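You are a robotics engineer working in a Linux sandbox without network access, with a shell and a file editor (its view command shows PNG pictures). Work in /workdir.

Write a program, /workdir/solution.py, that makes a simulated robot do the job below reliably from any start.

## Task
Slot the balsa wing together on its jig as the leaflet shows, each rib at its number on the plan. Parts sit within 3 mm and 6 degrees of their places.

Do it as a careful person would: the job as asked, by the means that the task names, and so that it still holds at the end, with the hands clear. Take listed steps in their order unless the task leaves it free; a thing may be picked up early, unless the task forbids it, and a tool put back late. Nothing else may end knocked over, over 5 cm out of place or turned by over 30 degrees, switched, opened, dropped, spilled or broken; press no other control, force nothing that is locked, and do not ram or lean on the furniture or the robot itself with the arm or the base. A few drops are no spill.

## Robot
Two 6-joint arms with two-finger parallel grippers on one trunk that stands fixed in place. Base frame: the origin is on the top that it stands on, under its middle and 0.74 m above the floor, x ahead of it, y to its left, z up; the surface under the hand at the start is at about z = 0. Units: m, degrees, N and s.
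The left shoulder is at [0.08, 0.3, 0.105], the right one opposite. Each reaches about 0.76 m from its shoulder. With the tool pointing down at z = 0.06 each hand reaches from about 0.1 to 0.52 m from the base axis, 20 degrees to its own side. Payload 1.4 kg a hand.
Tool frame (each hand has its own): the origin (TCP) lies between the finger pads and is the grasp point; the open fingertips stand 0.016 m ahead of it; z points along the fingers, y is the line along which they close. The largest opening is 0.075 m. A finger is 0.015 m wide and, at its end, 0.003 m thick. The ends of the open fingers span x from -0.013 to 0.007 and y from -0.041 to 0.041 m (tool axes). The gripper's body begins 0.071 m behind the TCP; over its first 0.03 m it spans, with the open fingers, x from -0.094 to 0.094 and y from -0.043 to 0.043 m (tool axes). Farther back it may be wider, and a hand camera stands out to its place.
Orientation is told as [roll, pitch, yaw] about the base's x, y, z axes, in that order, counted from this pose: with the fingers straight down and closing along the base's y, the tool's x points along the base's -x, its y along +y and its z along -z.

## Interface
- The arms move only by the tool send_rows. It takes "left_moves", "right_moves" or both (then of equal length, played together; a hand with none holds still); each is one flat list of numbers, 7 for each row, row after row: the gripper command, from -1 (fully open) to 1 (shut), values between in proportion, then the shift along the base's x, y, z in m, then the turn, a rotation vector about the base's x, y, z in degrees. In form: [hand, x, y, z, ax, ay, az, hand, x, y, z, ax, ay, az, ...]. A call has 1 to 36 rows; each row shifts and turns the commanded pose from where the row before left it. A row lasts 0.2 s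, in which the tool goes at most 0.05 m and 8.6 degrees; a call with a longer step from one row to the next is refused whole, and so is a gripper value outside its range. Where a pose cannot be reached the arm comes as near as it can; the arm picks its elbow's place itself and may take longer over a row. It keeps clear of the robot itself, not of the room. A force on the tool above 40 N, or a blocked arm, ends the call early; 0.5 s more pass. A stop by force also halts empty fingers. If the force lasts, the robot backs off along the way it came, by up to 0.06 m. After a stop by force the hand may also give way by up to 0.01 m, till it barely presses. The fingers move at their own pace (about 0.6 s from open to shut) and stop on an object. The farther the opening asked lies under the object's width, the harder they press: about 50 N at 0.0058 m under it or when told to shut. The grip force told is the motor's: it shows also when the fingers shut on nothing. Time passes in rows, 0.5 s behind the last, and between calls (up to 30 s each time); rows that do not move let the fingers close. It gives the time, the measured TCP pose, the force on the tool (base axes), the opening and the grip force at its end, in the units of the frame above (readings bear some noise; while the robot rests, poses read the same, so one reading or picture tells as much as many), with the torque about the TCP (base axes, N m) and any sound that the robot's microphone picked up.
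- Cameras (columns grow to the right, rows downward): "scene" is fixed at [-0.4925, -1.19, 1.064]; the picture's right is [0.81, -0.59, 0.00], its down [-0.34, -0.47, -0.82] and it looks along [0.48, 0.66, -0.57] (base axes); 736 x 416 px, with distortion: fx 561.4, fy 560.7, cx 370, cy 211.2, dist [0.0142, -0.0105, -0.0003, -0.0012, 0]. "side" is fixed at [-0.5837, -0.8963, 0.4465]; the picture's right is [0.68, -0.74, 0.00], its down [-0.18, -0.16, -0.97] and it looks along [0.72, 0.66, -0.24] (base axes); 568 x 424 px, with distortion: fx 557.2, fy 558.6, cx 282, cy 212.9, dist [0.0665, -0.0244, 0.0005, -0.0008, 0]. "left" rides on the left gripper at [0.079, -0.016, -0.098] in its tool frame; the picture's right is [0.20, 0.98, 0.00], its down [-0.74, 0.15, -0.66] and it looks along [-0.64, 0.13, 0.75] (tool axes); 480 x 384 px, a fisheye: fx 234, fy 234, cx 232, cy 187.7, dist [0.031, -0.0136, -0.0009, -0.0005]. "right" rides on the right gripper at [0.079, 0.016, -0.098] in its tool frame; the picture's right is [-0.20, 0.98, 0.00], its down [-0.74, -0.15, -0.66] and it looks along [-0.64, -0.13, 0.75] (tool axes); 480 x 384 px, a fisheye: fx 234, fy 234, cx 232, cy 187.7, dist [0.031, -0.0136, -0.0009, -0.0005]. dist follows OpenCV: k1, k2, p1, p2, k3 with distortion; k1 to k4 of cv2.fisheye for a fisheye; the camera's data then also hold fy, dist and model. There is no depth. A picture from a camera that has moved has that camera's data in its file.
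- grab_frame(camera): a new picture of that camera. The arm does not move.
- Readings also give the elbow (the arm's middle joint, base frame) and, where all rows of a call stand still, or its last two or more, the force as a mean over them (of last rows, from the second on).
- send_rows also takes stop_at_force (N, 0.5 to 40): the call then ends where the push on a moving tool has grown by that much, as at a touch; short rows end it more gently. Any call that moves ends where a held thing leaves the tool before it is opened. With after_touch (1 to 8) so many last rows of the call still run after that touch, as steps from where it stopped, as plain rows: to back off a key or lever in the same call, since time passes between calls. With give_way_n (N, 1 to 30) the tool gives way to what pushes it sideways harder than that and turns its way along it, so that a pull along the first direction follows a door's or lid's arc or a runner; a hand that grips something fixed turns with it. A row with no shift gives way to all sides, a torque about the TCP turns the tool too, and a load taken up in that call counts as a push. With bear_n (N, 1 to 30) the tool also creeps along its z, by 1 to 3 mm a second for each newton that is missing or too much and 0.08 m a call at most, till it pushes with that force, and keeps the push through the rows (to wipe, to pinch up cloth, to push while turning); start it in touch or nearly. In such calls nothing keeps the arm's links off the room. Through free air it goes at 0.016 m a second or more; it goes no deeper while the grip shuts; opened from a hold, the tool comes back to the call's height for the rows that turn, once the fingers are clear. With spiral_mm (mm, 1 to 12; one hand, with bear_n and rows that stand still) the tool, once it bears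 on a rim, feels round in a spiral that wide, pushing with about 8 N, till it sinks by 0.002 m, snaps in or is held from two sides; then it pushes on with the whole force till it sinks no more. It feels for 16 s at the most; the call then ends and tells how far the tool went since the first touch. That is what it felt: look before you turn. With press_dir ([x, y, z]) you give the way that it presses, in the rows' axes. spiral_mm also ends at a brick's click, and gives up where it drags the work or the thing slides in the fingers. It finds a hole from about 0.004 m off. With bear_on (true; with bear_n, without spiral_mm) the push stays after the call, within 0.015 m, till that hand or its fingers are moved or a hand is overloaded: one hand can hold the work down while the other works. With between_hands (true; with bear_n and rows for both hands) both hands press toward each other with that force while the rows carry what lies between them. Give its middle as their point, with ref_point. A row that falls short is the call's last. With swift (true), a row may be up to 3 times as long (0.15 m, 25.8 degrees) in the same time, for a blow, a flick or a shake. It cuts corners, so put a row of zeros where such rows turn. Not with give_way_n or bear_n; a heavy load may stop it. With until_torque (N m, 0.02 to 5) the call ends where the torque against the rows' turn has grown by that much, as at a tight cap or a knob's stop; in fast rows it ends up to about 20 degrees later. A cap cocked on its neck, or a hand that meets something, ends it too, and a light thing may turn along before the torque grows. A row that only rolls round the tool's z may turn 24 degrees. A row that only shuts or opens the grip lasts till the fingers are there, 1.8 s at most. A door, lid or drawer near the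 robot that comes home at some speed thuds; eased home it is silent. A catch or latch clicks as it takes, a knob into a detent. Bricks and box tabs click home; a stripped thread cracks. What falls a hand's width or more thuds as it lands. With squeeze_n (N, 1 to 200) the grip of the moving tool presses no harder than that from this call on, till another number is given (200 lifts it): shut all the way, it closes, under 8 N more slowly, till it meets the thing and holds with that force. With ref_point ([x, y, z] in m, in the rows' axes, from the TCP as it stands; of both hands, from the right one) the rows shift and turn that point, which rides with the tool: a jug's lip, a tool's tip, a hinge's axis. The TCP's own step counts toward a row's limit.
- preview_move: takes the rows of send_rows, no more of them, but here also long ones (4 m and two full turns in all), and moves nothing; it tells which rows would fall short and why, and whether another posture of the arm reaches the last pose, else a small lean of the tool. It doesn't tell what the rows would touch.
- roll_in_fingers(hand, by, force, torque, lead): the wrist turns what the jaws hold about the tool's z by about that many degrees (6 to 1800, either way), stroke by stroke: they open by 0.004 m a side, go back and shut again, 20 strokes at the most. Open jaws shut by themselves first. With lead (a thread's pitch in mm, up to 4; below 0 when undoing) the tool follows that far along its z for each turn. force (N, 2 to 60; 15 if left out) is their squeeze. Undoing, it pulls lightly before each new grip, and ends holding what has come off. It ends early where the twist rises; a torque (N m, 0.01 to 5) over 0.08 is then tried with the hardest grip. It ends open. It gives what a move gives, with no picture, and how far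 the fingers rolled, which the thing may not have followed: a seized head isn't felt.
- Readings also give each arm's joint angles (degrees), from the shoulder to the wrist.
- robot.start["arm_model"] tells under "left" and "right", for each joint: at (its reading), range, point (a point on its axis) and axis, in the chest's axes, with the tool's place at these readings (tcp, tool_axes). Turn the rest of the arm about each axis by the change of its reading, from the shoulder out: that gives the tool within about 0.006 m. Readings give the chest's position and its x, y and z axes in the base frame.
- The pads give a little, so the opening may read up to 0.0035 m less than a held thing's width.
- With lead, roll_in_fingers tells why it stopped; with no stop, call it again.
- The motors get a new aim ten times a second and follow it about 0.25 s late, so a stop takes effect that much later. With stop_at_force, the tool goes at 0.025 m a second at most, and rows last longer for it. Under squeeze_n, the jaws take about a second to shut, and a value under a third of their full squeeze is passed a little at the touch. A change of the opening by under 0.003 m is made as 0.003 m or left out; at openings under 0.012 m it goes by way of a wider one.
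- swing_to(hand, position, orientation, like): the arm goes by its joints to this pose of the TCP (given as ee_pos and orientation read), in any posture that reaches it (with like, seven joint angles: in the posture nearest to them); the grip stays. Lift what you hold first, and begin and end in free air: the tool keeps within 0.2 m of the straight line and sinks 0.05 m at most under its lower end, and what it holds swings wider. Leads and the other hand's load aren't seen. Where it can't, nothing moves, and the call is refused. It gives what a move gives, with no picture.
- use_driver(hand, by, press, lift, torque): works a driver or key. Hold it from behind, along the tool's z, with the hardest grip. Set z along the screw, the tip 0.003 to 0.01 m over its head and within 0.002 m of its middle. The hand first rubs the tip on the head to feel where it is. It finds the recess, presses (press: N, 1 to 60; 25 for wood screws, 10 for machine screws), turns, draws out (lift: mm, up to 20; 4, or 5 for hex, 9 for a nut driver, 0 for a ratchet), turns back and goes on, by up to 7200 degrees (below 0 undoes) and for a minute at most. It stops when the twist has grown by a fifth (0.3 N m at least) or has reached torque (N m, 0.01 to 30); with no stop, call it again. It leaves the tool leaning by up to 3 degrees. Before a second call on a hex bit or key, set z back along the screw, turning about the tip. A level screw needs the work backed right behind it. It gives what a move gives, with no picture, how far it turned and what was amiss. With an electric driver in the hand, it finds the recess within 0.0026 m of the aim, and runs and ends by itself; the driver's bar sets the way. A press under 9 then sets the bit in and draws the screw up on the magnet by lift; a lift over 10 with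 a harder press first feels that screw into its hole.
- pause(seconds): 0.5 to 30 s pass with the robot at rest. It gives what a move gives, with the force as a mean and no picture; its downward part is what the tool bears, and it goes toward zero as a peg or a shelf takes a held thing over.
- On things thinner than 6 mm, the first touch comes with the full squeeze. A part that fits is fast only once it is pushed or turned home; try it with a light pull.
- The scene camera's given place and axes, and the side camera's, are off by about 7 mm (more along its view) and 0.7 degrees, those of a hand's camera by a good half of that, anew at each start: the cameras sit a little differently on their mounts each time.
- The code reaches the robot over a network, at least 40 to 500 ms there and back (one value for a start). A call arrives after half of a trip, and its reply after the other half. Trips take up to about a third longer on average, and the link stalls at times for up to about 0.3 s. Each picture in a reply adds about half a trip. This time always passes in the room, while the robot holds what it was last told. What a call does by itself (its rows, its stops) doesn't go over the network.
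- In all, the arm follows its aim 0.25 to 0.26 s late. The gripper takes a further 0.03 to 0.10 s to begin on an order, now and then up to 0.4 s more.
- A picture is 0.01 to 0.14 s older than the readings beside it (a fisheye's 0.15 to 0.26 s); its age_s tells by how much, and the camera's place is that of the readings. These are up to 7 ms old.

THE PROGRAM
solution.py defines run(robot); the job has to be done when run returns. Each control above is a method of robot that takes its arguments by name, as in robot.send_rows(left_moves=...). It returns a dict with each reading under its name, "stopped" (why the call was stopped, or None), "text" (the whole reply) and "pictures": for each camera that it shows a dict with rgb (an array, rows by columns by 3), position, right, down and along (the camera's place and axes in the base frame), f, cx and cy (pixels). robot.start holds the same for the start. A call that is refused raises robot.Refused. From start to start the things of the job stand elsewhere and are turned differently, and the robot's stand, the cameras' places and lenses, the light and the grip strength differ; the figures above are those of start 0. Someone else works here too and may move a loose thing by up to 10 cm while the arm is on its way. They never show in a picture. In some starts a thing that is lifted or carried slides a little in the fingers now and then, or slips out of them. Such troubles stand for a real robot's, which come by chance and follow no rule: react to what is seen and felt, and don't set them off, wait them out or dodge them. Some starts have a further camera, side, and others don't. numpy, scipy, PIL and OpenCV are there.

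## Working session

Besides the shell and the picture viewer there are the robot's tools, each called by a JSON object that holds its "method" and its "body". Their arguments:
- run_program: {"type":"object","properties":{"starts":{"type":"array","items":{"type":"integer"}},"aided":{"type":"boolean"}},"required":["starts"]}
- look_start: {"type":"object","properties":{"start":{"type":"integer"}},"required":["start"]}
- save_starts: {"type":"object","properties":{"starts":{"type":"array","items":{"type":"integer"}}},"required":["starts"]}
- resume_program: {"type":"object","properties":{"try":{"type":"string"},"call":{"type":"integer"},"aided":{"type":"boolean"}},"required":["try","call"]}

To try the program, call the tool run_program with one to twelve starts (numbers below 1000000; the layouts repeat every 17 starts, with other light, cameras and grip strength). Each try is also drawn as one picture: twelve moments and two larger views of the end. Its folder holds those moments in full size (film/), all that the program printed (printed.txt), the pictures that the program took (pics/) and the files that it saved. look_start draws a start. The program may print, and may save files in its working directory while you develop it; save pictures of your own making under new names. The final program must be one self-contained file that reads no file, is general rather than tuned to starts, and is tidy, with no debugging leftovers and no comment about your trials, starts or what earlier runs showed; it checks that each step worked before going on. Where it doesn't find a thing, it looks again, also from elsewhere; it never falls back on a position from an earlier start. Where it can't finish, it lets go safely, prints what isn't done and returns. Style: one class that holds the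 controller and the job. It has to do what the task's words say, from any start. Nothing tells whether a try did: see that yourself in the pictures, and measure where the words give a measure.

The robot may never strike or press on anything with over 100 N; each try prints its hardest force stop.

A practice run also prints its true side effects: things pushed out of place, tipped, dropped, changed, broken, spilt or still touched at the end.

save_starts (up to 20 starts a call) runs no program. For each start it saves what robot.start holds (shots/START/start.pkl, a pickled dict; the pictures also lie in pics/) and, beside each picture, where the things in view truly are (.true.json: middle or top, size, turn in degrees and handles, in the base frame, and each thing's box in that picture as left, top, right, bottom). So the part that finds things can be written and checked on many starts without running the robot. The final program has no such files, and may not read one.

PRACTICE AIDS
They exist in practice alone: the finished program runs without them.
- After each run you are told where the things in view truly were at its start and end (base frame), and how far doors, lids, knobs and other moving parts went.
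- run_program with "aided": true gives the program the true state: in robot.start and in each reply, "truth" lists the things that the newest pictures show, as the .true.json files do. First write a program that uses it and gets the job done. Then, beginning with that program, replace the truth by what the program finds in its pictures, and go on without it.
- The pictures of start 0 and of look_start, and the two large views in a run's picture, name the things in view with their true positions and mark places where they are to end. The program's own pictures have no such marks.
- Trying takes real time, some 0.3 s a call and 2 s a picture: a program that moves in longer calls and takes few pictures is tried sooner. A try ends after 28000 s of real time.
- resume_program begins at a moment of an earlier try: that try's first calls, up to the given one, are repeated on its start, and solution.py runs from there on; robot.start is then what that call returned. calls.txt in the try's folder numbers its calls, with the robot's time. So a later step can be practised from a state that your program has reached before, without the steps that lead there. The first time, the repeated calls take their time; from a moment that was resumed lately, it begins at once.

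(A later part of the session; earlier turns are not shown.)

{"method": "run_program", "body": {"starts": [727,728,729,730,731,732,733,734,735,736,737,738]}}

```text
start 727: the program ran to its end; ended at 1558 s after 793 calls; force stops 0; side effects: none; picture: runs/057_start727/film.png
truly, at the start (base frame, m): number one rib middle [0.388, -0.229, 0.018], turned 180.0 degrees; number two rib middle [0.289, -0.226, 0.018], turned -180.0 degrees; number three rib middle [0.454, -0.224, 0.018], turned 180.0 degrees; number four rib middle [0.223, -0.222, 0.018], turned -180.0 degrees; number five rib middle [0.355, -0.22, 0.018], turned -180.0 degrees; number six rib middle [0.487, -0.217, 0.018], turned -180.0 degrees; number seven rib middle [0.256, -0.215, 0.018], turned -180.0 degrees; number eight rib middle [0.421, -0.213, 0.018], turned -180.0 degrees; number nine rib middle [0.322, -0.211, 0.018], turned -180.0 degrees; main spar middle [0.327, 0.186, 0.019], turned -159.0 degrees; rear spar middle [0.381, 0.354, 0.018], turned 0.0 degrees; trailing edge strip middle [0.38, 0.472, 0.016], turned 6.0 degrees; leading edge dowel middle [0.383, 0.386, 0.016], turned 0.0 degrees; top spar middle [0.383, 0.42, 0.016], turned 0.0 degrees; wing tip block middle [0.458, 0.028, 0.008], turned -171.0 degrees; black gear middle [0.343, -0.41, 0.019], turned -90.0 degrees
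truly, at the end (base frame, m): number one rib middle [0.304, 0.25, 0.024], turned -90.0 degrees; number two rib middle [0.302, 0.21, 0.024], turned -90.0 degrees; number three rib middle [0.3, 0.17, 0.024], turned -90.0 degrees; number four rib middle [0.298, 0.13, 0.024], turned -90.0 degrees; number five rib middle [0.296, 0.09, 0.024], turned -90.0 degrees; number six rib middle [0.294, 0.05, 0.024], turned -90.0 degrees; number seven rib middle [0.291, 0.01, 0.024], turned -90.0 degrees; number eight rib middle [0.289, -0.03, 0.024], turned -90.0 degrees; number nine rib middle [0.287, -0.07, 0.024], turned -90.0 degrees; main spar middle [0.271, 0.087, 0.019], turned -90.0 degrees; rear spar middle [0.317, 0.087, 0.018], turned -90.0 degrees; trailing edge strip middle [0.365, 0.093, 0.016], turned -90.0 degrees; leading edge dowel middle [0.24, 0.093, 0.019], turned -90.0 degrees; top spar middle [0.271, 0.094, 0.033], turned -90.0 degrees; wing tip block middle [0.295, -0.089, 0.02], turned -91.0 degrees; ball bearing middle [0.233, -0.41, 0.017], turned -90.0 degrees
the rib 4 isn't where it was
The wing is slotted together.

start 728: the program ran to its end; ended at 1656 s after 795 calls; force stops 0; side effects: none; picture: runs/057_start728/film.png
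truly, at the start (base frame, m): number one rib middle [0.388, -0.229, 0.018], turned 180.0 degrees; number two rib middle [0.289, -0.226, 0.018], turned -180.0 degrees; number three rib middle [0.454, -0.224, 0.018], turned 180.0 degrees; number four rib middle [0.223, -0.222, 0.018], turned -180.0 degrees; number five rib middle [0.355, -0.22, 0.018], turned -180.0 degrees; number six rib middle [0.487, -0.217, 0.018], turned -180.0 degrees; number seven rib middle [0.256, -0.215, 0.018], turned -180.0 degrees; number eight rib middle [0.421, -0.213, 0.018], turned -180.0 degrees; number nine rib middle [0.322, -0.211, 0.018], turned -180.0 degrees; main spar middle [0.327, 0.177, 0.019], turned 8.0 degrees; rear spar middle [0.381, 0.354, 0.018], turned 0.0 degrees; trailing edge strip middle [0.38, 0.472, 0.016], turned 6.0 degrees; leading edge dowel middle [0.383, 0.386, 0.016], turned 0.0 degrees; top spar middle [0.383, 0.42, 0.016], turned 0.0 degrees; wing tip block middle [0.465, -0.001, 0.008], turned 18.0 degrees; black gear middle [0.343, -0.41, 0.019], turned -90.0 degrees
truly, at the end (base frame, m): number one rib middle [0.305, 0.25, 0.024], turned -90.0 degrees; number two rib middle [0.303, 0.21, 0.024], turned -90.0 degrees; number three rib middle [0.3, 0.17, 0.024], turned -90.0 degrees; number four rib middle [0.298, 0.13, 0.024], turned -90.0 degrees; number five rib middle [0.296, 0.09, 0.024], turned -90.0 degrees; number six rib middle [0.293, 0.05, 0.024], turned -90.0 degrees; number seven rib middle [0.291, 0.01, 0.024], turned -90.0 degrees; number eight rib middle [0.289, -0.03, 0.024], turned -90.0 degrees; number nine rib middle [0.286, -0.07, 0.024], turned -90.0 degrees; main spar middle [0.271, 0.087, 0.019], turned -90.0 degrees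; rear spar middle [0.317, 0.087, 0.018], turned -90.0 degrees; trailing edge strip middle [0.365, 0.093, 0.016], turned -90.0 degrees; leading edge dowel middle [0.24, 0.094, 0.019], turned -90.0 degrees; top spar middle [0.271, 0.094, 0.033], turned -90.0 degrees; wing tip block middle [0.296, -0.089, 0.02], turned -89.0 degrees; ball bearing middle [0.233, -0.41, 0.017], turned -90.0 degrees
the rib 4 isn't where it was
The wing is slotted together.

start 729: the program ran to its end; ended at 1741 s after 777 calls; force stops 0; side effects: none; picture: runs/057_start729/film.png
truly, at the start (base frame, m): number one rib middle [0.388, -0.229, 0.018], turned 180.0 degrees; number two rib middle [0.289, -0.226, 0.018], turned -180.0 degrees; number three rib middle [0.454, -0.224, 0.018], turned 180.0 degrees; number four rib middle [0.223, -0.222, 0.018], turned -180.0 degrees; number five rib middle [0.355, -0.22, 0.018], turned -180.0 degrees; number six rib middle [0.487, -0.217, 0.018], turned -180.0 degrees; number seven rib middle [0.256, -0.215, 0.018], turned -180.0 degrees; number eight rib middle [0.421, -0.213, 0.018], turned -180.0 degrees; number nine rib middle [0.322, -0.211, 0.018], turned -180.0 degrees; main spar middle [0.381, 0.322, 0.019], turned 0.0 degrees; rear spar middle [0.381, 0.354, 0.018], turned 0.0 degrees; trailing edge strip middle [0.38, 0.472, 0.016], turned 6.0 degrees; leading edge dowel middle [0.383, 0.386, 0.016], turned 0.0 degrees; top spar middle [0.383, 0.42, 0.016], turned 0.0 degrees; wing tip block middle [0.456, -0.052, 0.008], turned 2.0 degrees; black gear middle [0.343, -0.41, 0.019], turned -90.0 degrees
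truly, at the end (base frame, m): number one rib middle [0.305, 0.25, 0.024], turned -90.0 degrees; number two rib middle [0.303, 0.21, 0.024], turned -90.0 degrees; number three rib middle [0.3, 0.17, 0.024], turned -90.0 degrees; number four rib middle [0.298, 0.13, 0.024], turned -90.0 degrees; number five rib middle [0.296, 0.09, 0.024], turned -90.0 degrees; number six rib middle [0.294, 0.05, 0.024], turned -90.0 degrees; number seven rib middle [0.292, 0.01, 0.024], turned -90.0 degrees; number eight rib middle [0.289, -0.03, 0.024], turned -90.0 degrees; number nine rib middle [0.287, -0.069, 0.024], turned -90.0 degrees; main spar middle [0.271, 0.087, 0.019], turned -90.0 degrees; rear spar middle [0.317, 0.087, 0.018], turned -90.0 degrees; trailing edge strip middle [0.365, 0.093, 0.016], turned -90.0 degrees; leading edge dowel middle [0.241, 0.093, 0.019], turned -90.0 degrees; top spar middle [0.272, 0.094, 0.033], turned -90.0 degrees; wing tip block middle [0.295, -0.088, 0.02], turned -90.0 degrees; ball bearing middle [0.233, -0.41, 0.017], turned -90.0 degrees
the rib 4 isn't where it was
The wing is slotted together.

start 730: the program ran to its end; ended at 1608 s after 793 calls; force stops 0; side effects: none; picture: runs/057_start730/film.png
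truly, at the start (base frame, m): number one rib middle [0.388, -0.229, 0.018], turned 180.0 degrees; number two rib middle [0.289, -0.226, 0.018], turned -180.0 degrees; number three rib middle [0.454, -0.224, 0.018], turned 180.0 degrees; number four rib middle [0.223, -0.222, 0.018], turned -180.0 degrees; number five rib middle [0.355, -0.22, 0.018], turned -180.0 degrees; number six rib middle [0.487, -0.217, 0.018], turned -180.0 degrees; number seven rib middle [0.256, -0.215, 0.018], turned -180.0 degrees; number eight rib middle [0.421, -0.213, 0.018], turned -180.0 degrees; number nine rib middle [0.322, -0.211, 0.018], turned -180.0 degrees; main spar middle [0.244, 0.065, 0.019], turned -131.0 degrees; rear spar middle [0.384, 0.341, 0.018], turned 1.0 degrees; trailing edge strip middle [0.38, 0.472, 0.016], turned 6.0 degrees; leading edge dowel middle [0.383, 0.386, 0.016], turned 0.0 degrees; top spar middle [0.383, 0.42, 0.016], turned 0.0 degrees; wing tip block middle [0.428, -0.057, 0.008], turned 179.0 degrees; black gear middle [0.343, -0.41, 0.019], turned -90.0 degrees
truly, at the end (base frame, m): number one rib middle [0.305, 0.25, 0.024], turned -90.0 degrees; number two rib middle [0.302, 0.21, 0.024], turned -90.0 degrees; number three rib middle [0.3, 0.17, 0.024], turned -90.0 degrees; number four rib middle [0.298, 0.13, 0.024], turned -90.0 degrees; number five rib middle [0.296, 0.09, 0.024], turned -90.0 degrees; number six rib middle [0.294, 0.05, 0.024], turned -90.0 degrees; number seven rib middle [0.292, 0.01, 0.024], turned -90.0 degrees; number eight rib middle [0.289, -0.03, 0.024], turned -90.0 degrees; number nine rib middle [0.287, -0.07, 0.024], turned -90.0 degrees; main spar middle [0.271, 0.087, 0.019], turned -90.0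 degrees; rear spar middle [0.317, 0.087, 0.018], turned -90.0 degrees; trailing edge strip middle [0.365, 0.093, 0.016], turned -90.0 degrees; leading edge dowel middle [0.241, 0.093, 0.019], turned -90.0 degrees; top spar middle [0.272, 0.093, 0.033], turned -90.0 degrees; wing tip block middle [0.296, -0.089, 0.02], turned -89.0 degrees; ball bearing middle [0.233, -0.41, 0.017], turned -90.0 degrees
The wing is slotted together.

start 731: the program ran to its end; ended at 1417 s after 681 calls; force stops 0; side effects: none; picture: runs/057_start731/film.png
truly, at the start (base frame, m): number one rib middle [0.388, -0.329, 0.018], turned 180.0 degrees; number two rib middle [0.289, -0.326, 0.018], turned -180.0 degrees; number three rib middle [0.454, -0.324, 0.018], turned 180.0 degrees; number four rib middle [0.223, -0.322, 0.018], turned -180.0 degrees; number five rib middle [0.355, -0.32, 0.018], turned -180.0 degrees; number six rib middle [0.487, -0.317, 0.018], turned -180.0 degrees; number seven rib middle [0.256, -0.315, 0.018], turned -180.0 degrees; number eight rib middle [0.421, -0.313, 0.018], turned -180.0 degrees; number nine rib middle [0.322, -0.311, 0.018], turned -180.0 degrees; main spar middle [0.261, 0.022, 0.019], turned 129.0 degrees; rear spar middle [0.381, 0.254, 0.018], turned 0.0 degrees; trailing edge strip middle [0.38, 0.372, 0.016], turned 6.0 degrees; leading edge dowel middle [0.383, 0.286, 0.016], turned 0.0 degrees; top spar middle [0.383, 0.32, 0.016], turned 0.0 degrees; wing tip block middle [0.452, -0.018, 0.008], turned 9.0 degrees; black gear middle [0.343, -0.51, 0.019], turned -90.0 degrees
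truly, at the end (base frame, m): number one rib middle [0.304, 0.15, 0.024], turned -90.0 degrees; number two rib middle [0.302, 0.11, 0.024], turned -90.0 degrees; number three rib middle [0.3, 0.07, 0.024], turned -90.0 degrees; number four rib middle [0.298, 0.03, 0.024], turned -90.0 degrees; number five rib middle [0.296, -0.01, 0.024], turned -90.0 degrees; number six rib middle [0.294, -0.05, 0.024], turned -90.0 degrees; number seven rib middle [0.291, -0.09, 0.024], turned -90.0 degrees; number eight rib middle [0.289, -0.13, 0.024], turned -90.0 degrees; number nine rib middle [0.287, -0.17, 0.024], turned -90.0 degrees; main spar middle [0.271, -0.013, 0.019], turned -90.0 degrees; rear spar middle [0.317, -0.013, 0.018], turned -90.0 degrees; trailing edge strip middle [0.365, -0.007, 0.016], turned -90.0 degrees; leading edge dowel middle [0.24, -0.007, 0.019], turned -90.0 degrees; top spar middle [0.272, -0.006, 0.033], turned -90.0 degrees; wing tip block middle [0.296, -0.189, 0.02], turned -89.0 degrees; brass gear middle [0.288, -0.51, 0.019], turned -90.0 degrees
The wing is slotted together.

start 732: the program ran to its end; ended at 1598 s after 685 calls; force stops 0; side effects: none; picture: runs/057_start732/film.png
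truly, at the start (base frame, m): number one rib middle [0.388, -0.329, 0.018], turned 180.0 degrees; number two rib middle [0.289, -0.326, 0.018], turned -180.0 degrees; number three rib middle [0.454, -0.324, 0.018], turned 180.0 degrees; number four rib middle [0.223, -0.322, 0.018], turned -180.0 degrees; number five rib middle [0.355, -0.32, 0.018], turned -180.0 degrees; number six rib middle [0.487, -0.317, 0.018], turned -180.0 degrees; number seven rib middle [0.256, -0.315, 0.018], turned -180.0 degrees; number eight rib middle [0.421, -0.313, 0.018], turned -180.0 degrees; number nine rib middle [0.322, -0.311, 0.018], turned -180.0 degrees; main spar middle [0.357, 0.058, 0.019], turned -82.0 degrees; rear spar middle [0.381, 0.254, 0.018], turned 0.0 degrees; trailing edge strip middle [0.38, 0.372, 0.016], turned 6.0 degrees; leading edge dowel middle [0.383, 0.286, 0.016], turned 0.0 degrees; top spar middle [0.383, 0.32, 0.016], turned 0.0 degrees; wing tip block middle [0.476, -0.012, 0.008], turned -5.0 degrees; black gear middle [0.343, -0.51, 0.019], turned -90.0 degrees
truly, at the end (base frame, m): number one rib middle [0.304, 0.15, 0.024], turned -90.0 degrees; number two rib middle [0.302, 0.11, 0.024], turned -90.0 degrees; number three rib middle [0.3, 0.07, 0.024], turned -90.0 degrees; number four rib middle [0.298, 0.03, 0.024], turned -90.0 degrees; number five rib middle [0.296, -0.01, 0.024], turned -90.0 degrees; number six rib middle [0.293, -0.05, 0.024], turned -90.0 degrees; number seven rib middle [0.291, -0.09, 0.024], turned -90.0 degrees; number eight rib middle [0.289, -0.13, 0.024], turned -90.0 degrees; number nine rib middle [0.287, -0.17, 0.024], turned -90.0 degrees; main spar middle [0.271, -0.013, 0.019], turned -90.0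 degrees; rear spar middle [0.317, -0.013, 0.018], turned -90.0 degrees; trailing edge strip middle [0.365, -0.007, 0.016], turned -90.0 degrees; leading edge dowel middle [0.24, -0.007, 0.019], turned -90.0 degrees; top spar middle [0.271, -0.006, 0.033], turned -90.0 degrees; wing tip block middle [0.295, -0.189, 0.02], turned -90.0 degrees; brass gear middle [0.288, -0.51, 0.019], turned -90.0 degrees
The wing is slotted together.

start 733: the program ran to its end; ended at 1736 s after 835 calls; force stops 0; side effects: none; picture: runs/057_start733/film.png
truly, at the start (base frame, m): number one rib middle [0.388, -0.229, 0.018], turned 180.0 degrees; number two rib middle [0.289, -0.226, 0.018], turned -180.0 degrees; number three rib middle [0.454, -0.224, 0.018], turned 180.0 degrees; number four rib middle [0.223, -0.222, 0.018], turned -180.0 degrees; number five rib middle [0.355, -0.22, 0.018], turned -180.0 degrees; number six rib middle [0.487, -0.217, 0.018], turned -180.0 degrees; number seven rib middle [0.256, -0.215, 0.018], turned -180.0 degrees; number eight rib middle [0.421, -0.213, 0.018], turned -180.0 degrees; number nine rib middle [0.322, -0.211, 0.018], turned -180.0 degrees; main spar middle [0.24, 0.111, 0.019], turned -156.0 degrees; rear spar middle [0.381, 0.354, 0.018], turned 0.0 degrees; trailing edge strip middle [0.38, 0.472, 0.016], turned 6.0 degrees; leading edge dowel middle [0.383, 0.386, 0.016], turned 0.0 degrees; top spar middle [0.383, 0.42, 0.016], turned 0.0 degrees; wing tip block middle [0.6, -0.244, 0.008], turned 171.0 degrees; black gear middle [0.343, -0.41, 0.019], turned -90.0 degrees
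truly, at the end (base frame, m): number one rib middle [0.304, 0.25, 0.024], turned -90.0 degrees; number two rib middle [0.302, 0.21, 0.024], turned -90.0 degrees; number three rib middle [0.3, 0.17, 0.024], turned -90.0 degrees; number four rib middle [0.298, 0.13, 0.024], turned -90.0 degrees; number five rib middle [0.296, 0.09, 0.024], turned -90.0 degrees; number six rib middle [0.294, 0.05, 0.024], turned -90.0 degrees; number seven rib middle [0.291, 0.01, 0.024], turned -90.0 degrees; number eight rib middle [0.289, -0.03, 0.024], turned -90.0 degrees; number nine rib middle [0.287, -0.07, 0.024], turned -90.0 degrees; main spar middle [0.271, 0.087, 0.019], turned -90.0 degrees; rear spar middle [0.317, 0.087, 0.018], turned -90.0 degrees; trailing edge strip middle [0.365, 0.093, 0.016], turned -90.0 degrees; leading edge dowel middle [0.24, 0.093, 0.019], turned -90.0 degrees; top spar middle [0.271, 0.094, 0.033], turned -90.0 degrees; wing tip block middle [0.296, -0.088, 0.02], turned -90.0 degrees; ball bearing middle [0.233, -0.41, 0.017], turned -90.0 degrees
the right arm stopped: stopped in row 7 (right hand): the held thing left the tool; the commanded pose is now the measured one
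The wing is slotted together.

start 734: the program ran to its end; ended at 1538 s after 655 calls; force stops 1, the hardest at 40 N; side effects: none; picture: runs/057_start734/film.png
truly, at the start (base frame, m): number one rib middle [0.388, -0.329, 0.018], turned 180.0 degrees; number two rib middle [0.289, -0.326, 0.018], turned -180.0 degrees; number three rib middle [0.454, -0.324, 0.018], turned 180.0 degrees; number four rib middle [0.223, -0.322, 0.018], turned -180.0 degrees; number five rib middle [0.355, -0.32, 0.018], turned -180.0 degrees; number six rib middle [0.487, -0.317, 0.018], turned -180.0 degrees; number seven rib middle [0.256, -0.315, 0.018], turned -180.0 degrees; number eight rib middle [0.421, -0.313, 0.018], turned -180.0 degrees; number nine rib middle [0.322, -0.311, 0.018], turned -180.0 degrees; main spar middle [0.381, 0.222, 0.019], turned 0.0 degrees; rear spar middle [0.381, 0.254, 0.018], turned 0.0 degrees; trailing edge strip middle [0.38, 0.372, 0.016], turned 6.0 degrees; leading edge dowel middle [0.383, 0.286, 0.016], turned 0.0 degrees; top spar middle [0.383, 0.32, 0.016], turned 0.0 degrees; wing tip block middle [0.452, -0.12, 0.008], turned 4.0 degrees; black gear middle [0.343, -0.51, 0.019], turned -90.0 degrees
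truly, at the end (base frame, m): number one rib middle [0.304, 0.15, 0.024], turned -90.0 degrees; number two rib middle [0.302, 0.11, 0.024], turned -90.0 degrees; number three rib middle [0.3, 0.07, 0.024], turned -90.0 degrees; number four rib middle [0.297, 0.03, 0.024], turned -90.0 degrees; number five rib middle [0.295, -0.01, 0.024], turned -90.0 degrees; number six rib middle [0.293, -0.05, 0.024], turned -90.0 degrees; number seven rib middle [0.291, -0.09, 0.024], turned -90.0 degrees; number eight rib middle [0.289, -0.13, 0.024], turned -90.0 degrees; number nine rib middle [0.287, -0.17, 0.024], turned -90.0 degrees; main spar middle [0.271, -0.013, 0.019], turned -90.0 degrees; rear spar middle [0.317, -0.013, 0.018], turned -90.0 degrees; trailing edge strip middle [0.365, -0.007, 0.016], turned -90.0 degrees; leading edge dowel middle [0.24, -0.007, 0.019], turned -90.0 degrees; top spar middle [0.271, -0.006, 0.033], turned -90.0 degrees; wing tip block middle [0.295, -0.189, 0.02], turned -89.0 degrees; ball bearing middle [0.233, -0.51, 0.017], turned -90.0 degrees
the right arm stopped: stopped in row 1 (right hand): the force on the tool passed its limit at 40 N (the readings are from after the stop); the commanded pose is now the measured one
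The wing is slotted together.

start 735: the program ran to its end; ended at 1584 s after 698 calls; force stops 0; side effects: none; picture: runs/057_start735/film.png
truly, at the start (base frame, m): number one rib middle [0.388, -0.229, 0.018], turned 180.0 degrees; number two rib middle [0.289, -0.226, 0.018], turned -180.0 degrees; number three rib middle [0.454, -0.224, 0.018], turned 180.0 degrees; number four rib middle [0.223, -0.222, 0.018], turned -180.0 degrees; number five rib middle [0.355, -0.22, 0.018], turned -180.0 degrees; number six rib middle [0.487, -0.217, 0.018], turned -180.0 degrees; number seven rib middle [0.256, -0.215, 0.018], turned -180.0 degrees; number eight rib middle [0.421, -0.213, 0.018], turned -180.0 degrees; number nine rib middle [0.322, -0.211, 0.018], turned -180.0 degrees; main spar middle [0.278, 0.097, 0.019], turned 154.0 degrees; rear spar middle [0.381, 0.354, 0.018], turned 0.0 degrees; trailing edge strip middle [0.38, 0.472, 0.016], turned 6.0 degrees; leading edge dowel middle [0.383, 0.386, 0.016], turned 0.0 degrees; top spar middle [0.383, 0.42, 0.016], turned 0.0 degrees; wing tip block middle [0.469, -0.053, 0.008], turned -3.0 degrees; black gear middle [0.343, -0.41, 0.019], turned -90.0 degrees
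truly, at the end (base frame, m): number one rib middle [0.305, 0.25, 0.024], turned -90.0 degrees; number two rib middle [0.303, 0.21, 0.024], turned -90.0 degrees; number three rib middle [0.301, 0.17, 0.024], turned -90.0 degrees; number four rib middle [0.298, 0.13, 0.024], turned -90.0 degrees; number five rib middle [0.296, 0.09, 0.024], turned -90.0 degrees; number six rib middle [0.294, 0.05, 0.024], turned -90.0 degrees; number seven rib middle [0.292, 0.01, 0.024], turned -90.0 degrees; number eight rib middle [0.289, -0.03, 0.024], turned -90.0 degrees; number nine rib middle [0.287, -0.07, 0.024], turned -90.0 degrees; main spar middle [0.271, 0.087, 0.019], turned -90.0 degrees; rear spar middle [0.317, 0.087, 0.018], turned -90.0 degrees; trailing edge strip middle [0.365, 0.093, 0.016], turned -90.0 degrees; leading edge dowel middle [0.241, 0.093, 0.019], turned -90.0 degrees; top spar middle [0.272, 0.094, 0.033], turned -90.0 degrees; wing tip block middle [0.295, -0.089, 0.02], turned -90.0 degrees; ball bearing middle [0.233, -0.41, 0.017], turned -90.0 degrees
The wing is slotted together.

start 736: the program ran to its end; ended at 1455 s after 661 calls; force stops 1, the hardest at 40 N; side effects: none; picture: runs/057_start736/film.png
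truly, at the start (base frame, m): number one rib middle [0.388, -0.329, 0.018], turned 180.0 degrees; number two rib middle [0.289, -0.326, 0.018], turned -180.0 degrees; number three rib middle [0.454, -0.324, 0.018], turned 180.0 degrees; number four rib middle [0.223, -0.322, 0.018], turned -180.0 degrees; number five rib middle [0.355, -0.32, 0.018], turned -180.0 degrees; number six rib middle [0.487, -0.317, 0.018], turned -180.0 degrees; number seven rib middle [0.256, -0.315, 0.018], turned -180.0 degrees; number eight rib middle [0.421, -0.313, 0.018], turned -180.0 degrees; number nine rib middle [0.322, -0.311, 0.018], turned -180.0 degrees; main spar middle [0.201, 0.088, 0.018], turned -35.0 degrees; rear spar middle [0.383, 0.239, 0.018], turned 1.0 degrees; trailing edge strip middle [0.38, 0.372, 0.016], turned 6.0 degrees; leading edge dowel middle [0.383, 0.286, 0.016], turned 0.0 degrees; top spar middle [0.383, 0.32, 0.016], turned 0.0 degrees; wing tip block middle [0.456, -0.147, 0.008], turned -14.0 degrees; black gear middle [0.343, -0.51, 0.019], turned -90.0 degrees
truly, at the end (base frame, m): number one rib middle [0.305, 0.15, 0.024], turned -90.0 degrees; number two rib middle [0.303, 0.11, 0.024], turned -90.0 degrees; number three rib middle [0.3, 0.07, 0.024], turned -90.0 degrees; number four rib middle [0.298, 0.03, 0.024], turned -90.0 degrees; number five rib middle [0.296, -0.01, 0.024], turned -90.0 degrees; number six rib middle [0.294, -0.05, 0.024], turned -90.0 degrees; number seven rib middle [0.291, -0.089, 0.024], turned -90.0 degrees; number eight rib middle [0.289, -0.13, 0.024], turned -90.0 degrees; number nine rib middle [0.287, -0.17, 0.024], turned -90.0 degrees; main spar middle [0.271, -0.013, 0.019], turned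 -90.0 degrees; rear spar middle [0.317, -0.013, 0.018], turned -90.0 degrees; trailing edge strip middle [0.365, -0.007, 0.016], turned -90.0 degrees; leading edge dowel middle [0.241, -0.007, 0.019], turned -90.0 degrees; top spar middle [0.272, -0.006, 0.033], turned -90.0 degrees; wing tip block middle [0.296, -0.189, 0.02], turned -89.0 degrees; ball bearing middle [0.233, -0.51, 0.017], turned -90.0 degrees
the right arm stopped: stopped in row 1 (right hand): the force on the tool passed its limit at 40 N (the readings are from after the stop); the commanded pose is now the measured one
The wing is slotted together.

start 737: the program ran to its end; ended at 1883 s after 804 calls; force stops 0; side effects: none; picture: runs/057_start737/film.png
truly, at the start (base frame, m): number one rib middle [0.388, -0.229, 0.018], turned 180.0 degrees; number two rib middle [0.289, -0.226, 0.018], turned -180.0 degrees; number three rib middle [0.454, -0.224, 0.018], turned 180.0 degrees; number four rib middle [0.223, -0.222, 0.018], turned -180.0 degrees; number five rib middle [0.355, -0.22, 0.018], turned -180.0 degrees; number six rib middle [0.487, -0.217, 0.018], turned -180.0 degrees; number seven rib middle [0.256, -0.215, 0.018], turned -180.0 degrees; number eight rib middle [0.421, -0.213, 0.018], turned -180.0 degrees; number nine rib middle [0.322, -0.211, 0.018], turned -180.0 degrees; main spar middle [0.321, 0.02, 0.019], turned 125.0 degrees; rear spar middle [0.381, 0.354, 0.018], turned 0.0 degrees; trailing edge strip middle [0.38, 0.472, 0.016], turned 6.0 degrees; leading edge dowel middle [0.383, 0.386, 0.016], turned 0.0 degrees; top spar middle [0.383, 0.42, 0.016], turned 0.0 degrees; wing tip block middle [0.477, 0.021, 0.008],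 turned 4.0 degrees; black gear middle [0.343, -0.41, 0.019], turned -90.0 degrees
truly, at the end (base frame, m): number one rib middle [0.304, 0.25, 0.024], turned -90.0 degrees; number two rib middle [0.302, 0.21, 0.024], turned -90.0 degrees; number three rib middle [0.3, 0.17, 0.024], turned -90.0 degrees; number four rib middle [0.297, 0.13, 0.024], turned -90.0 degrees; number five rib middle [0.295, 0.09, 0.024], turned -90.0 degrees; number six rib middle [0.293, 0.05, 0.024], turned -90.0 degrees; number seven rib middle [0.291, 0.01, 0.024], turned -90.0 degrees; number eight rib middle [0.289, -0.03, 0.024], turned -90.0 degrees; number nine rib middle [0.286, -0.07, 0.024], turned -90.0 degrees; main spar middle [0.271, 0.087, 0.019], turned -90.0 degrees; rear spar middle [0.317, 0.087, 0.018], turned -90.0 degrees; trailing edge strip middle [0.365, 0.093, 0.016], turned -90.0 degrees; leading edge dowel middle [0.24, 0.093, 0.019], turned -90.0 degrees; top spar middle [0.27, 0.094, 0.033], turned -90.0 degrees; wing tip block middle [0.296, -0.089, 0.02], turned -89.0 degrees; ball bearing middle [0.233, -0.41, 0.017], turned -90.0 degrees
The wing is slotted together.

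start 738: the program ran to its end; ended at 1527 s after 755 calls; force stops 0; side effects: none; picture: runs/057_start738/film.png
truly, at the start (base frame, m): number one rib middle [0.388, -0.229, 0.018], turned 180.0 degrees; number two rib middle [0.289, -0.226, 0.018], turned -180.0 degrees; number three rib middle [0.454, -0.224, 0.018], turned 180.0 degrees; number four rib middle [0.223, -0.222, 0.018], turned -180.0 degrees; number five rib middle [0.355, -0.22, 0.018], turned -180.0 degrees; number six rib middle [0.487, -0.217, 0.018], turned -180.0 degrees; number seven rib middle [0.256, -0.215, 0.018], turned -180.0 degrees; number eight rib middle [0.421, -0.213, 0.018], turned -180.0 degrees; number nine rib middle [0.322, -0.211, 0.018], turned -180.0 degrees; main spar middle [0.296, 0.096, 0.019], turned 118.0 degrees; rear spar middle [0.381, 0.354, 0.018], turned 0.0 degrees; trailing edge strip middle [0.38, 0.472, 0.016], turned 6.0 degrees; leading edge dowel middle [0.383, 0.386, 0.016], turned 0.0 degrees; top spar middle [0.383, 0.42, 0.016], turned 0.0 degrees; wing tip block middle [0.465, 0.028, 0.008], turned 3.0 degrees; black gear middle [0.343, -0.41, 0.019], turned -90.0 degrees
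truly, at the end (base frame, m): number one rib middle [0.305, 0.25, 0.024], turned -90.0 degrees; number two rib middle [0.303, 0.21, 0.024], turned -90.0 degrees; number three rib middle [0.3, 0.17, 0.024], turned -90.0 degrees; number four rib middle [0.298, 0.13, 0.024], turned -90.0 degrees; number five rib middle [0.296, 0.09, 0.024], turned -90.0 degrees; number six rib middle [0.293, 0.05, 0.024], turned -90.0 degrees; number seven rib middle [0.291, 0.01, 0.024], turned -90.0 degrees; number eight rib middle [0.288, -0.03, 0.024], turned -90.0 degrees; number nine rib middle [0.286, -0.07, 0.024], turned -90.0 degrees; main spar middle [0.271, 0.087, 0.019], turned -90.0 degrees; rear spar middle [0.317, 0.087, 0.018], turned -90.0 degrees; trailing edge strip middle [0.365, 0.093, 0.016], turned -90.0 degrees; leading edge dowel middle [0.24, 0.093, 0.019], turned -90.0 degrees; top spar middle [0.271, 0.093, 0.033], turned -90.0 degrees; wing tip block middle [0.295, -0.089, 0.02], turned -90.0 degrees; ball bearing middle [0.233, -0.41, 0.017], turned -90.0 degrees
The wing is slotted together.
```

```bash
cd /workdir; cat tools/pt.py; for s in 727 728 729 733 734 736; do echo "== $s"; grep -vE "(send_rows|grab_frame)$" runs/057_start$s/calls.txt | head -5; cat runs/057_start$s/printed.txt | cut -c1-100; done; ls runs/057_start727 runs/057_start727/film; ls runs/057_start727/pics | sed -n 8,14p
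```

```text
# montage of a self-contained run's pictures by time: run start t0 t1 [step] [scale]
import sys,glob,os,cv2,numpy as np
run,st,t0,t1=sys.argv[1:5]; step=int(sys.argv[5]) if len(sys.argv)>5 else 1; k=float(sys.argv[6]) if len(sys.argv)>6 else 1
d=f'/workdir/runs/{int(run):03d}_start{st}'; G=[l.split() for l in open(d+'/calls.txt') if 'grab' in l]
F=sorted((f for f in glob.glob(d+'/pics/*.png') if '/000_' not in f),key=lambda f:int(os.path.basename(f).split('_')[0])); print(len(G),len(F))
I=[]
for g,f in [x for x in zip(G,F) if float(t0)<=float(x[0][1])<=float(t1)][::step]:
    im=cv2.resize(np.ascontiguousarray(cv2.imread(f)[:300][::-1,::-1]),None,fx=k,fy=k,interpolation=cv2.INTER_AREA if k<1 else cv2.INTER_CUBIC); cv2.putText(im,f'{g[0]} {g[1]}s {os.path.basename(f)[:-4]}',(3,14),0,.5,(0,255,255),1); I.append(im)
c=int(1940//I[0].shape[1]); print(len(I)); I+=[I[0]*0]*(-len(I)%c); cv2.imwrite('/workdir/v/m.png',np.vstack([np.hstack(I[i:i+c]) for i in range(0,len(I),c)]))
== 727
the rib 4 isn't where it was
The wing is slotted together.
== 728
the rib 4 isn't where it was
The wing is slotted together.
== 729
the rib 4 isn't where it was
The wing is slotted together.
== 733
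the right arm stopped: stopped in row 7 (right hand): the held thing left the tool; the commanded po
The wing is slotted together.
== 734
the right arm stopped: stopped in row 1 (right hand): the force on the tool passed its limit at 40 N
The wing is slotted together.
== 736
the right arm stopped: stopped in row 1 (right hand): the force on the tool passed its limit at 40 N
The wing is slotted together.
runs/057_start727:
calls.txt
film
film.png
pics
printed.txt
solution.py

runs/057_start727/film:
00_0s.png
01_45s.png
02_96s.png
03_203s.png
04_278s.png
05_391s.png
06_541s.png
07_745s.png
08_968s.png
09_1195s.png
10_1398s.png
11_1558s.png
000_side.png
004_left.json
004_left.png
007_left.json
007_left.png
009_left.json
009_left.png
```

View /workdir/runs/057_start727/film.png

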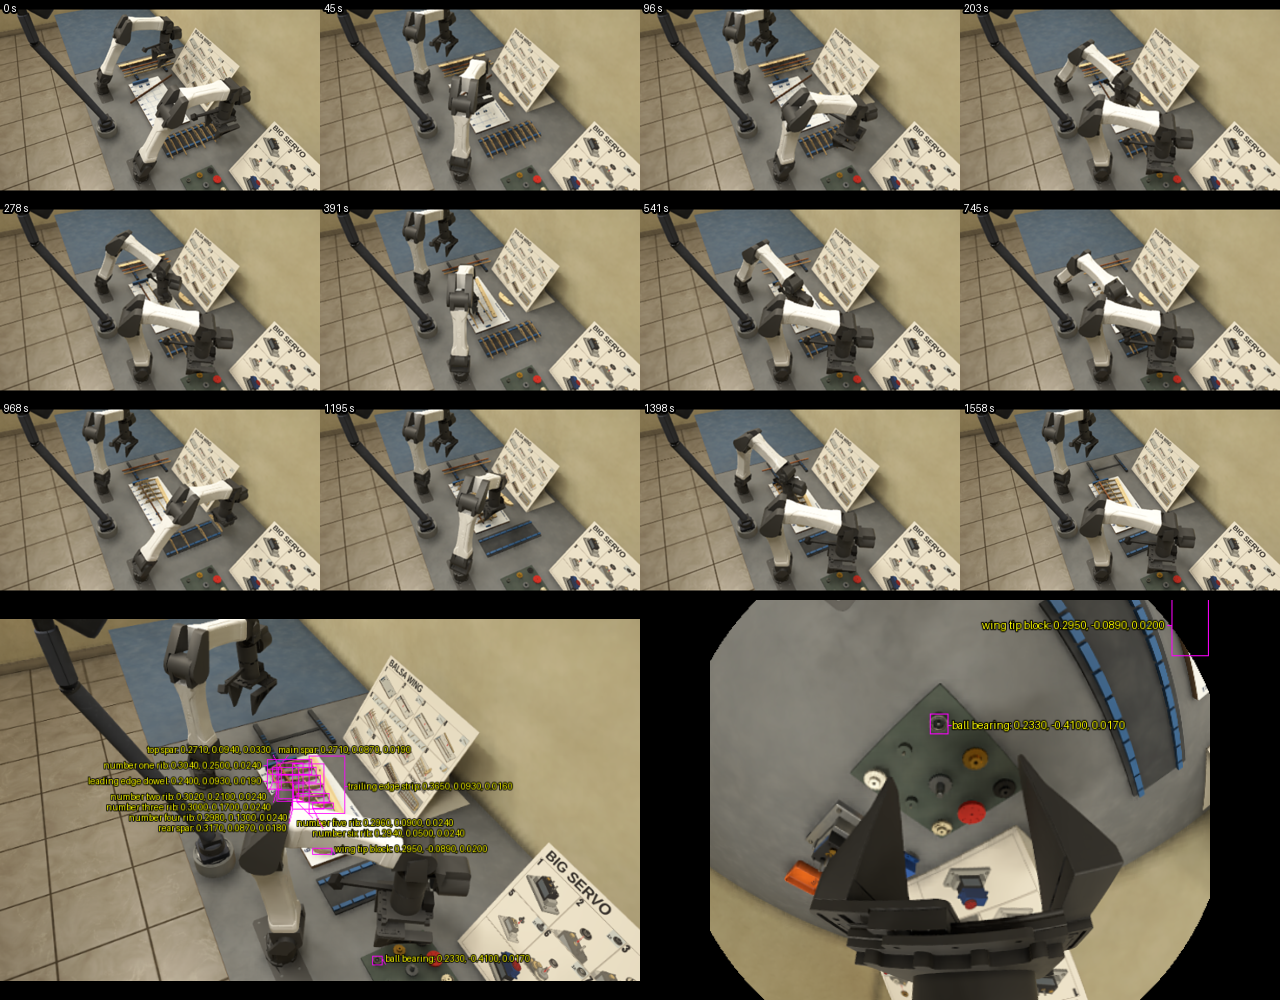

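```bash
cd /workdir && python tools/pt.py 57 727 755 885 1 0.66
```

```text
164 164
9
```

View /workdir/v/m.png

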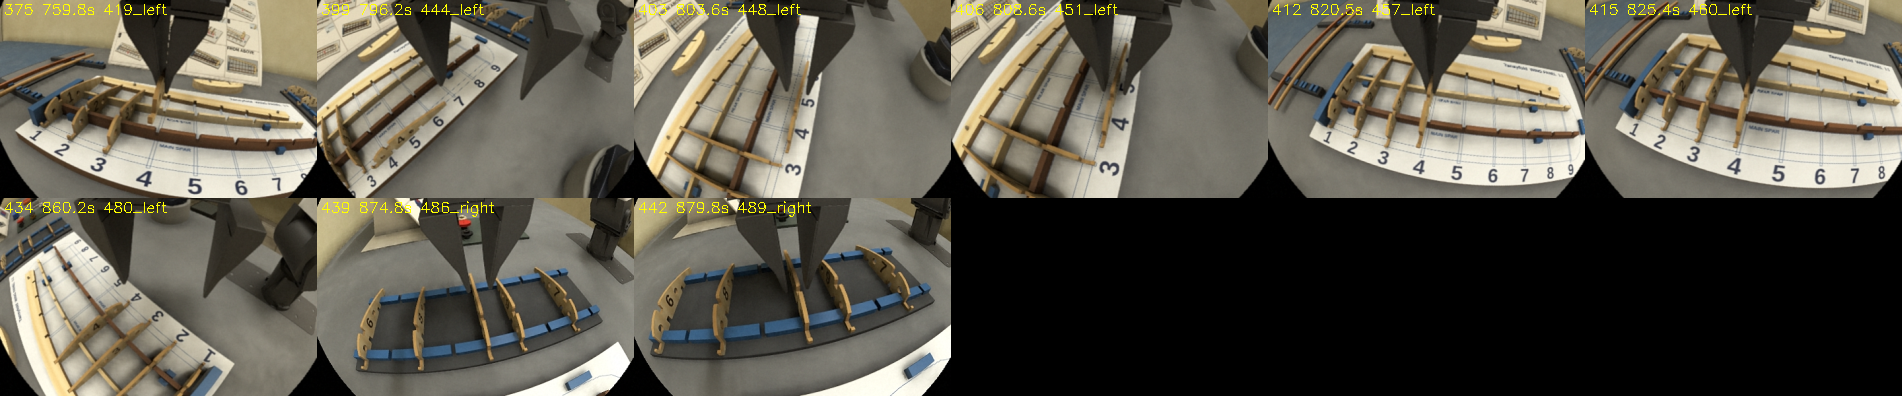

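```bash
cd /workdir && python tools/pt.py 57 727 715 762 1 1
```

```text
164 164
8
```

View /workdir/v/m.png

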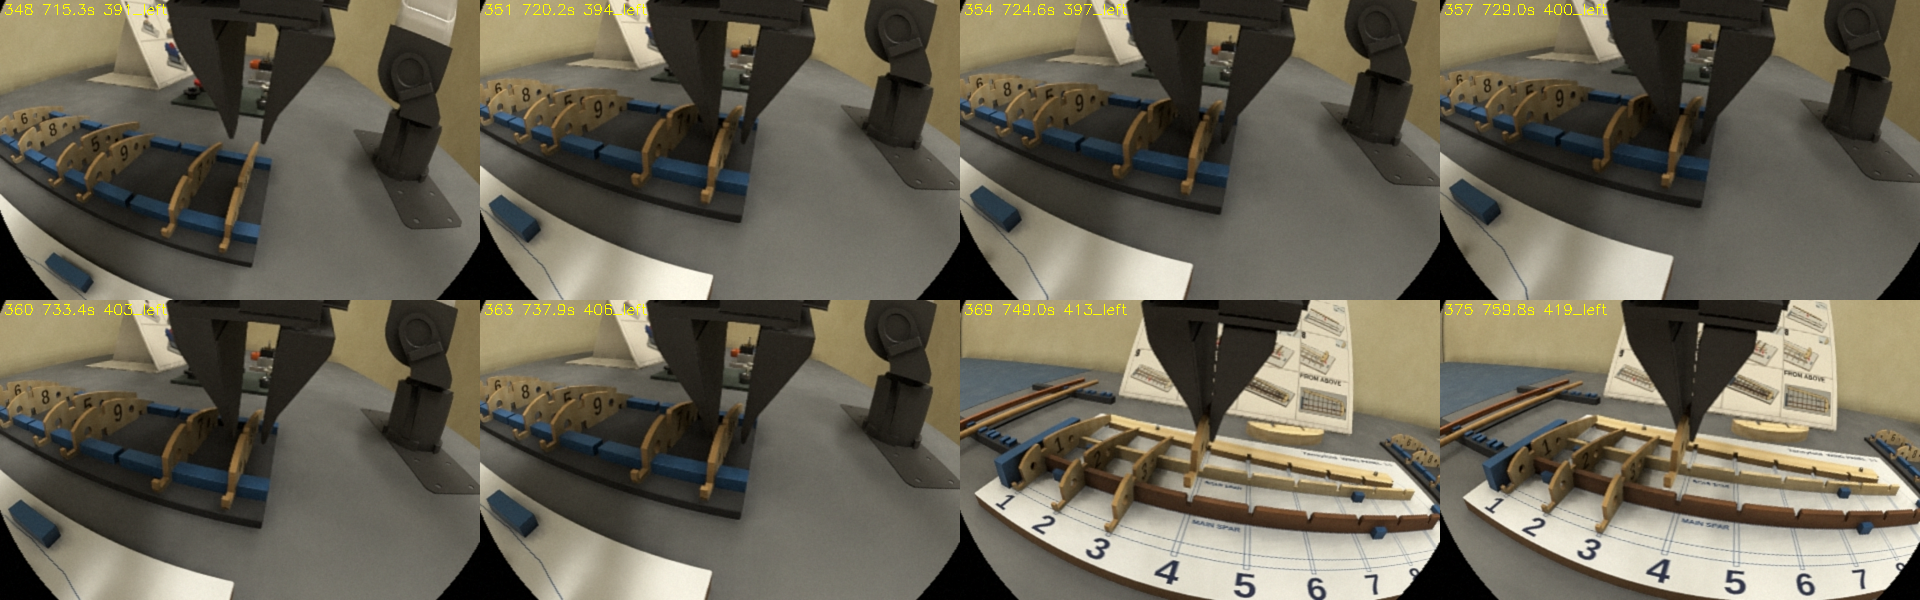

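```bash
cd /workdir && python tools/pt.py 57 728 760 900 1 0.5 && cp v/m.png v/m1.png && python tools/pt.py 57 729 800 950 1 0.5 && cp v/m.png v/m2.png && python - <<'EOF'
import cv2,numpy as np
cv2.imwrite('/workdir/v/m3.png',np.vstack([cv2.imread('/workdir/v/m1.png'),cv2.imread('/workdir/v/m2.png')]))
EOF
python tools/pt.py 57 733 330 1500 2 0.4
```

```text
163 163
10
159 159
11
179 179
52
```

View /workdir/v/m3.png

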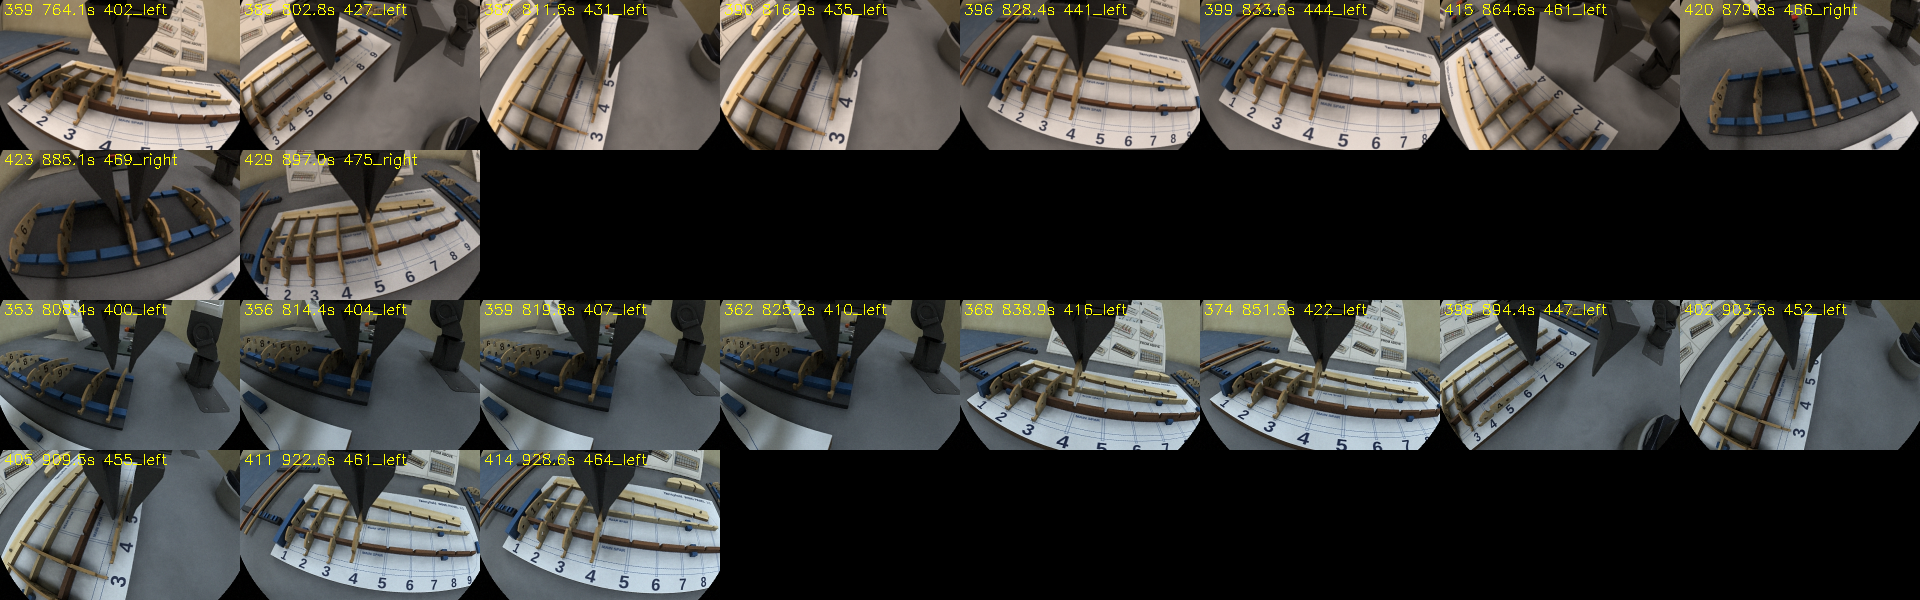

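View /workdir/v/m.png

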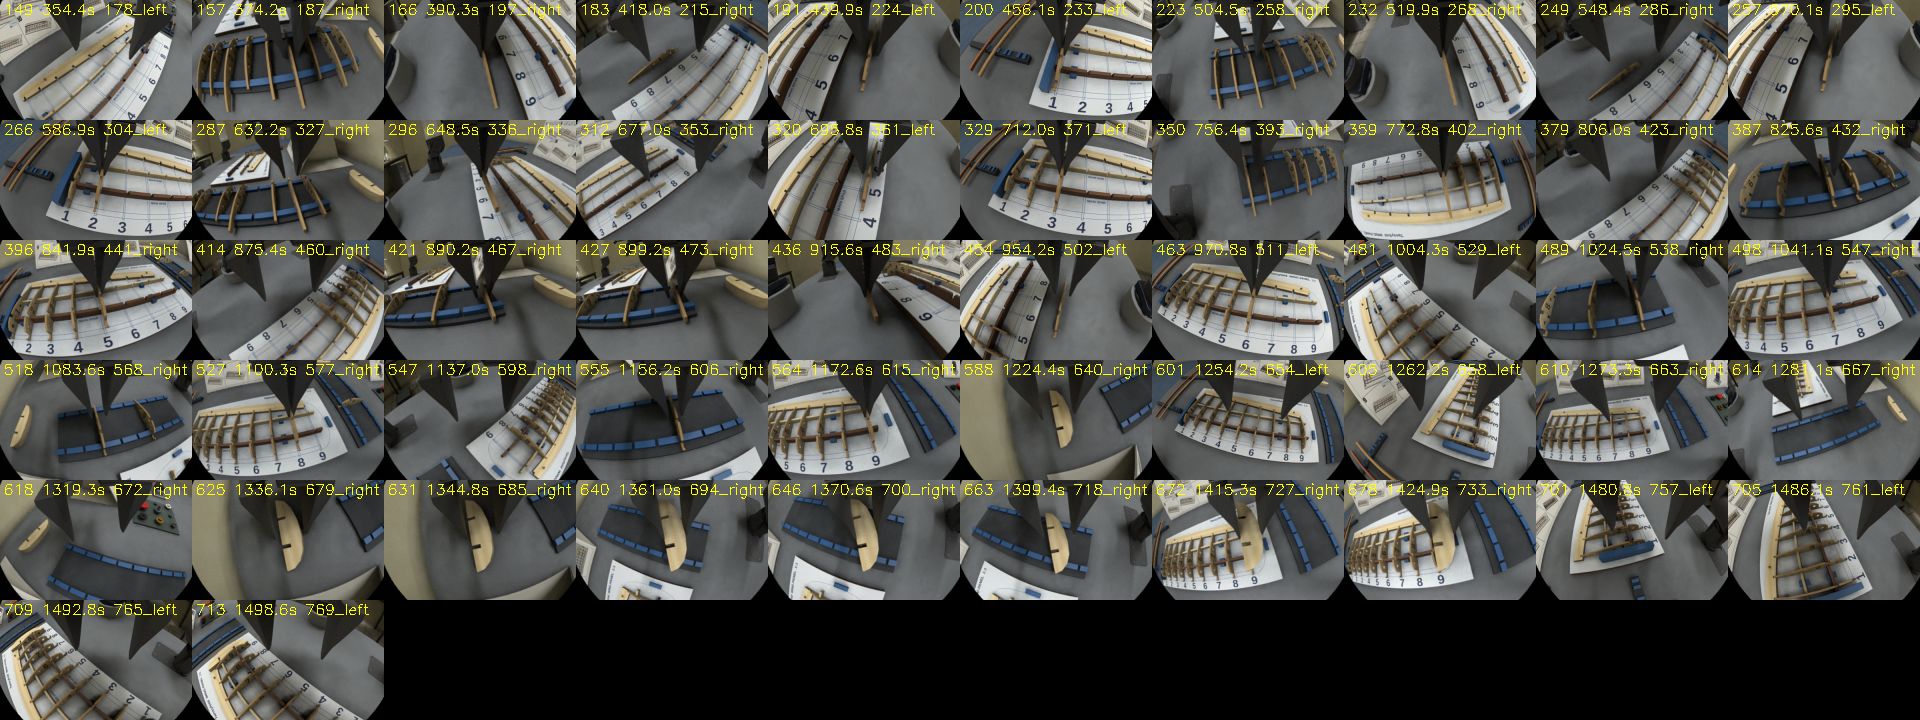

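```bash
cd /workdir && cmp solution.py runs/057_start738/solution.py && echo identical; grep -nE "^(import|from) " solution.py; grep -cE "^class " solution.py; grep -nE "^class " solution.py; grep -niE "truth|pickle|open\(|imwrite|imread|\.save|self\.say|debug|todo" solution.py; sed -n 1,14p solution.py; tail -4 solution.py
```

```text
identical
10:from functools import partial, reduce
11:from itertools import product
12:from types import SimpleNamespace as Record
14:import cv2
15:import numpy as np
16:from scipy.optimize import linear_sum_assignment
17:from scipy.spatial import ConvexHull
18:from scipy.spatial.transform import Rotation
1
859:class WingBuilder:
"""Slots the balsa wing together on its jig.

The hand cameras' pictures are compared with drawings of the jig, the racks and
the parts. One Kalman filter turns these fits into the places of all things and
the errors of the arms. Each part is picked, steered over its place by sight,
lowered, let go and checked before the next one is begun.

Lengths are in metres, except in the shapes' outlines and where marked with MM.
"""
from functools import partial, reduce
from itertools import product
from types import SimpleNamespace as Record

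import cv2


def run(robot):
    WingBuilder(robot).run()
```

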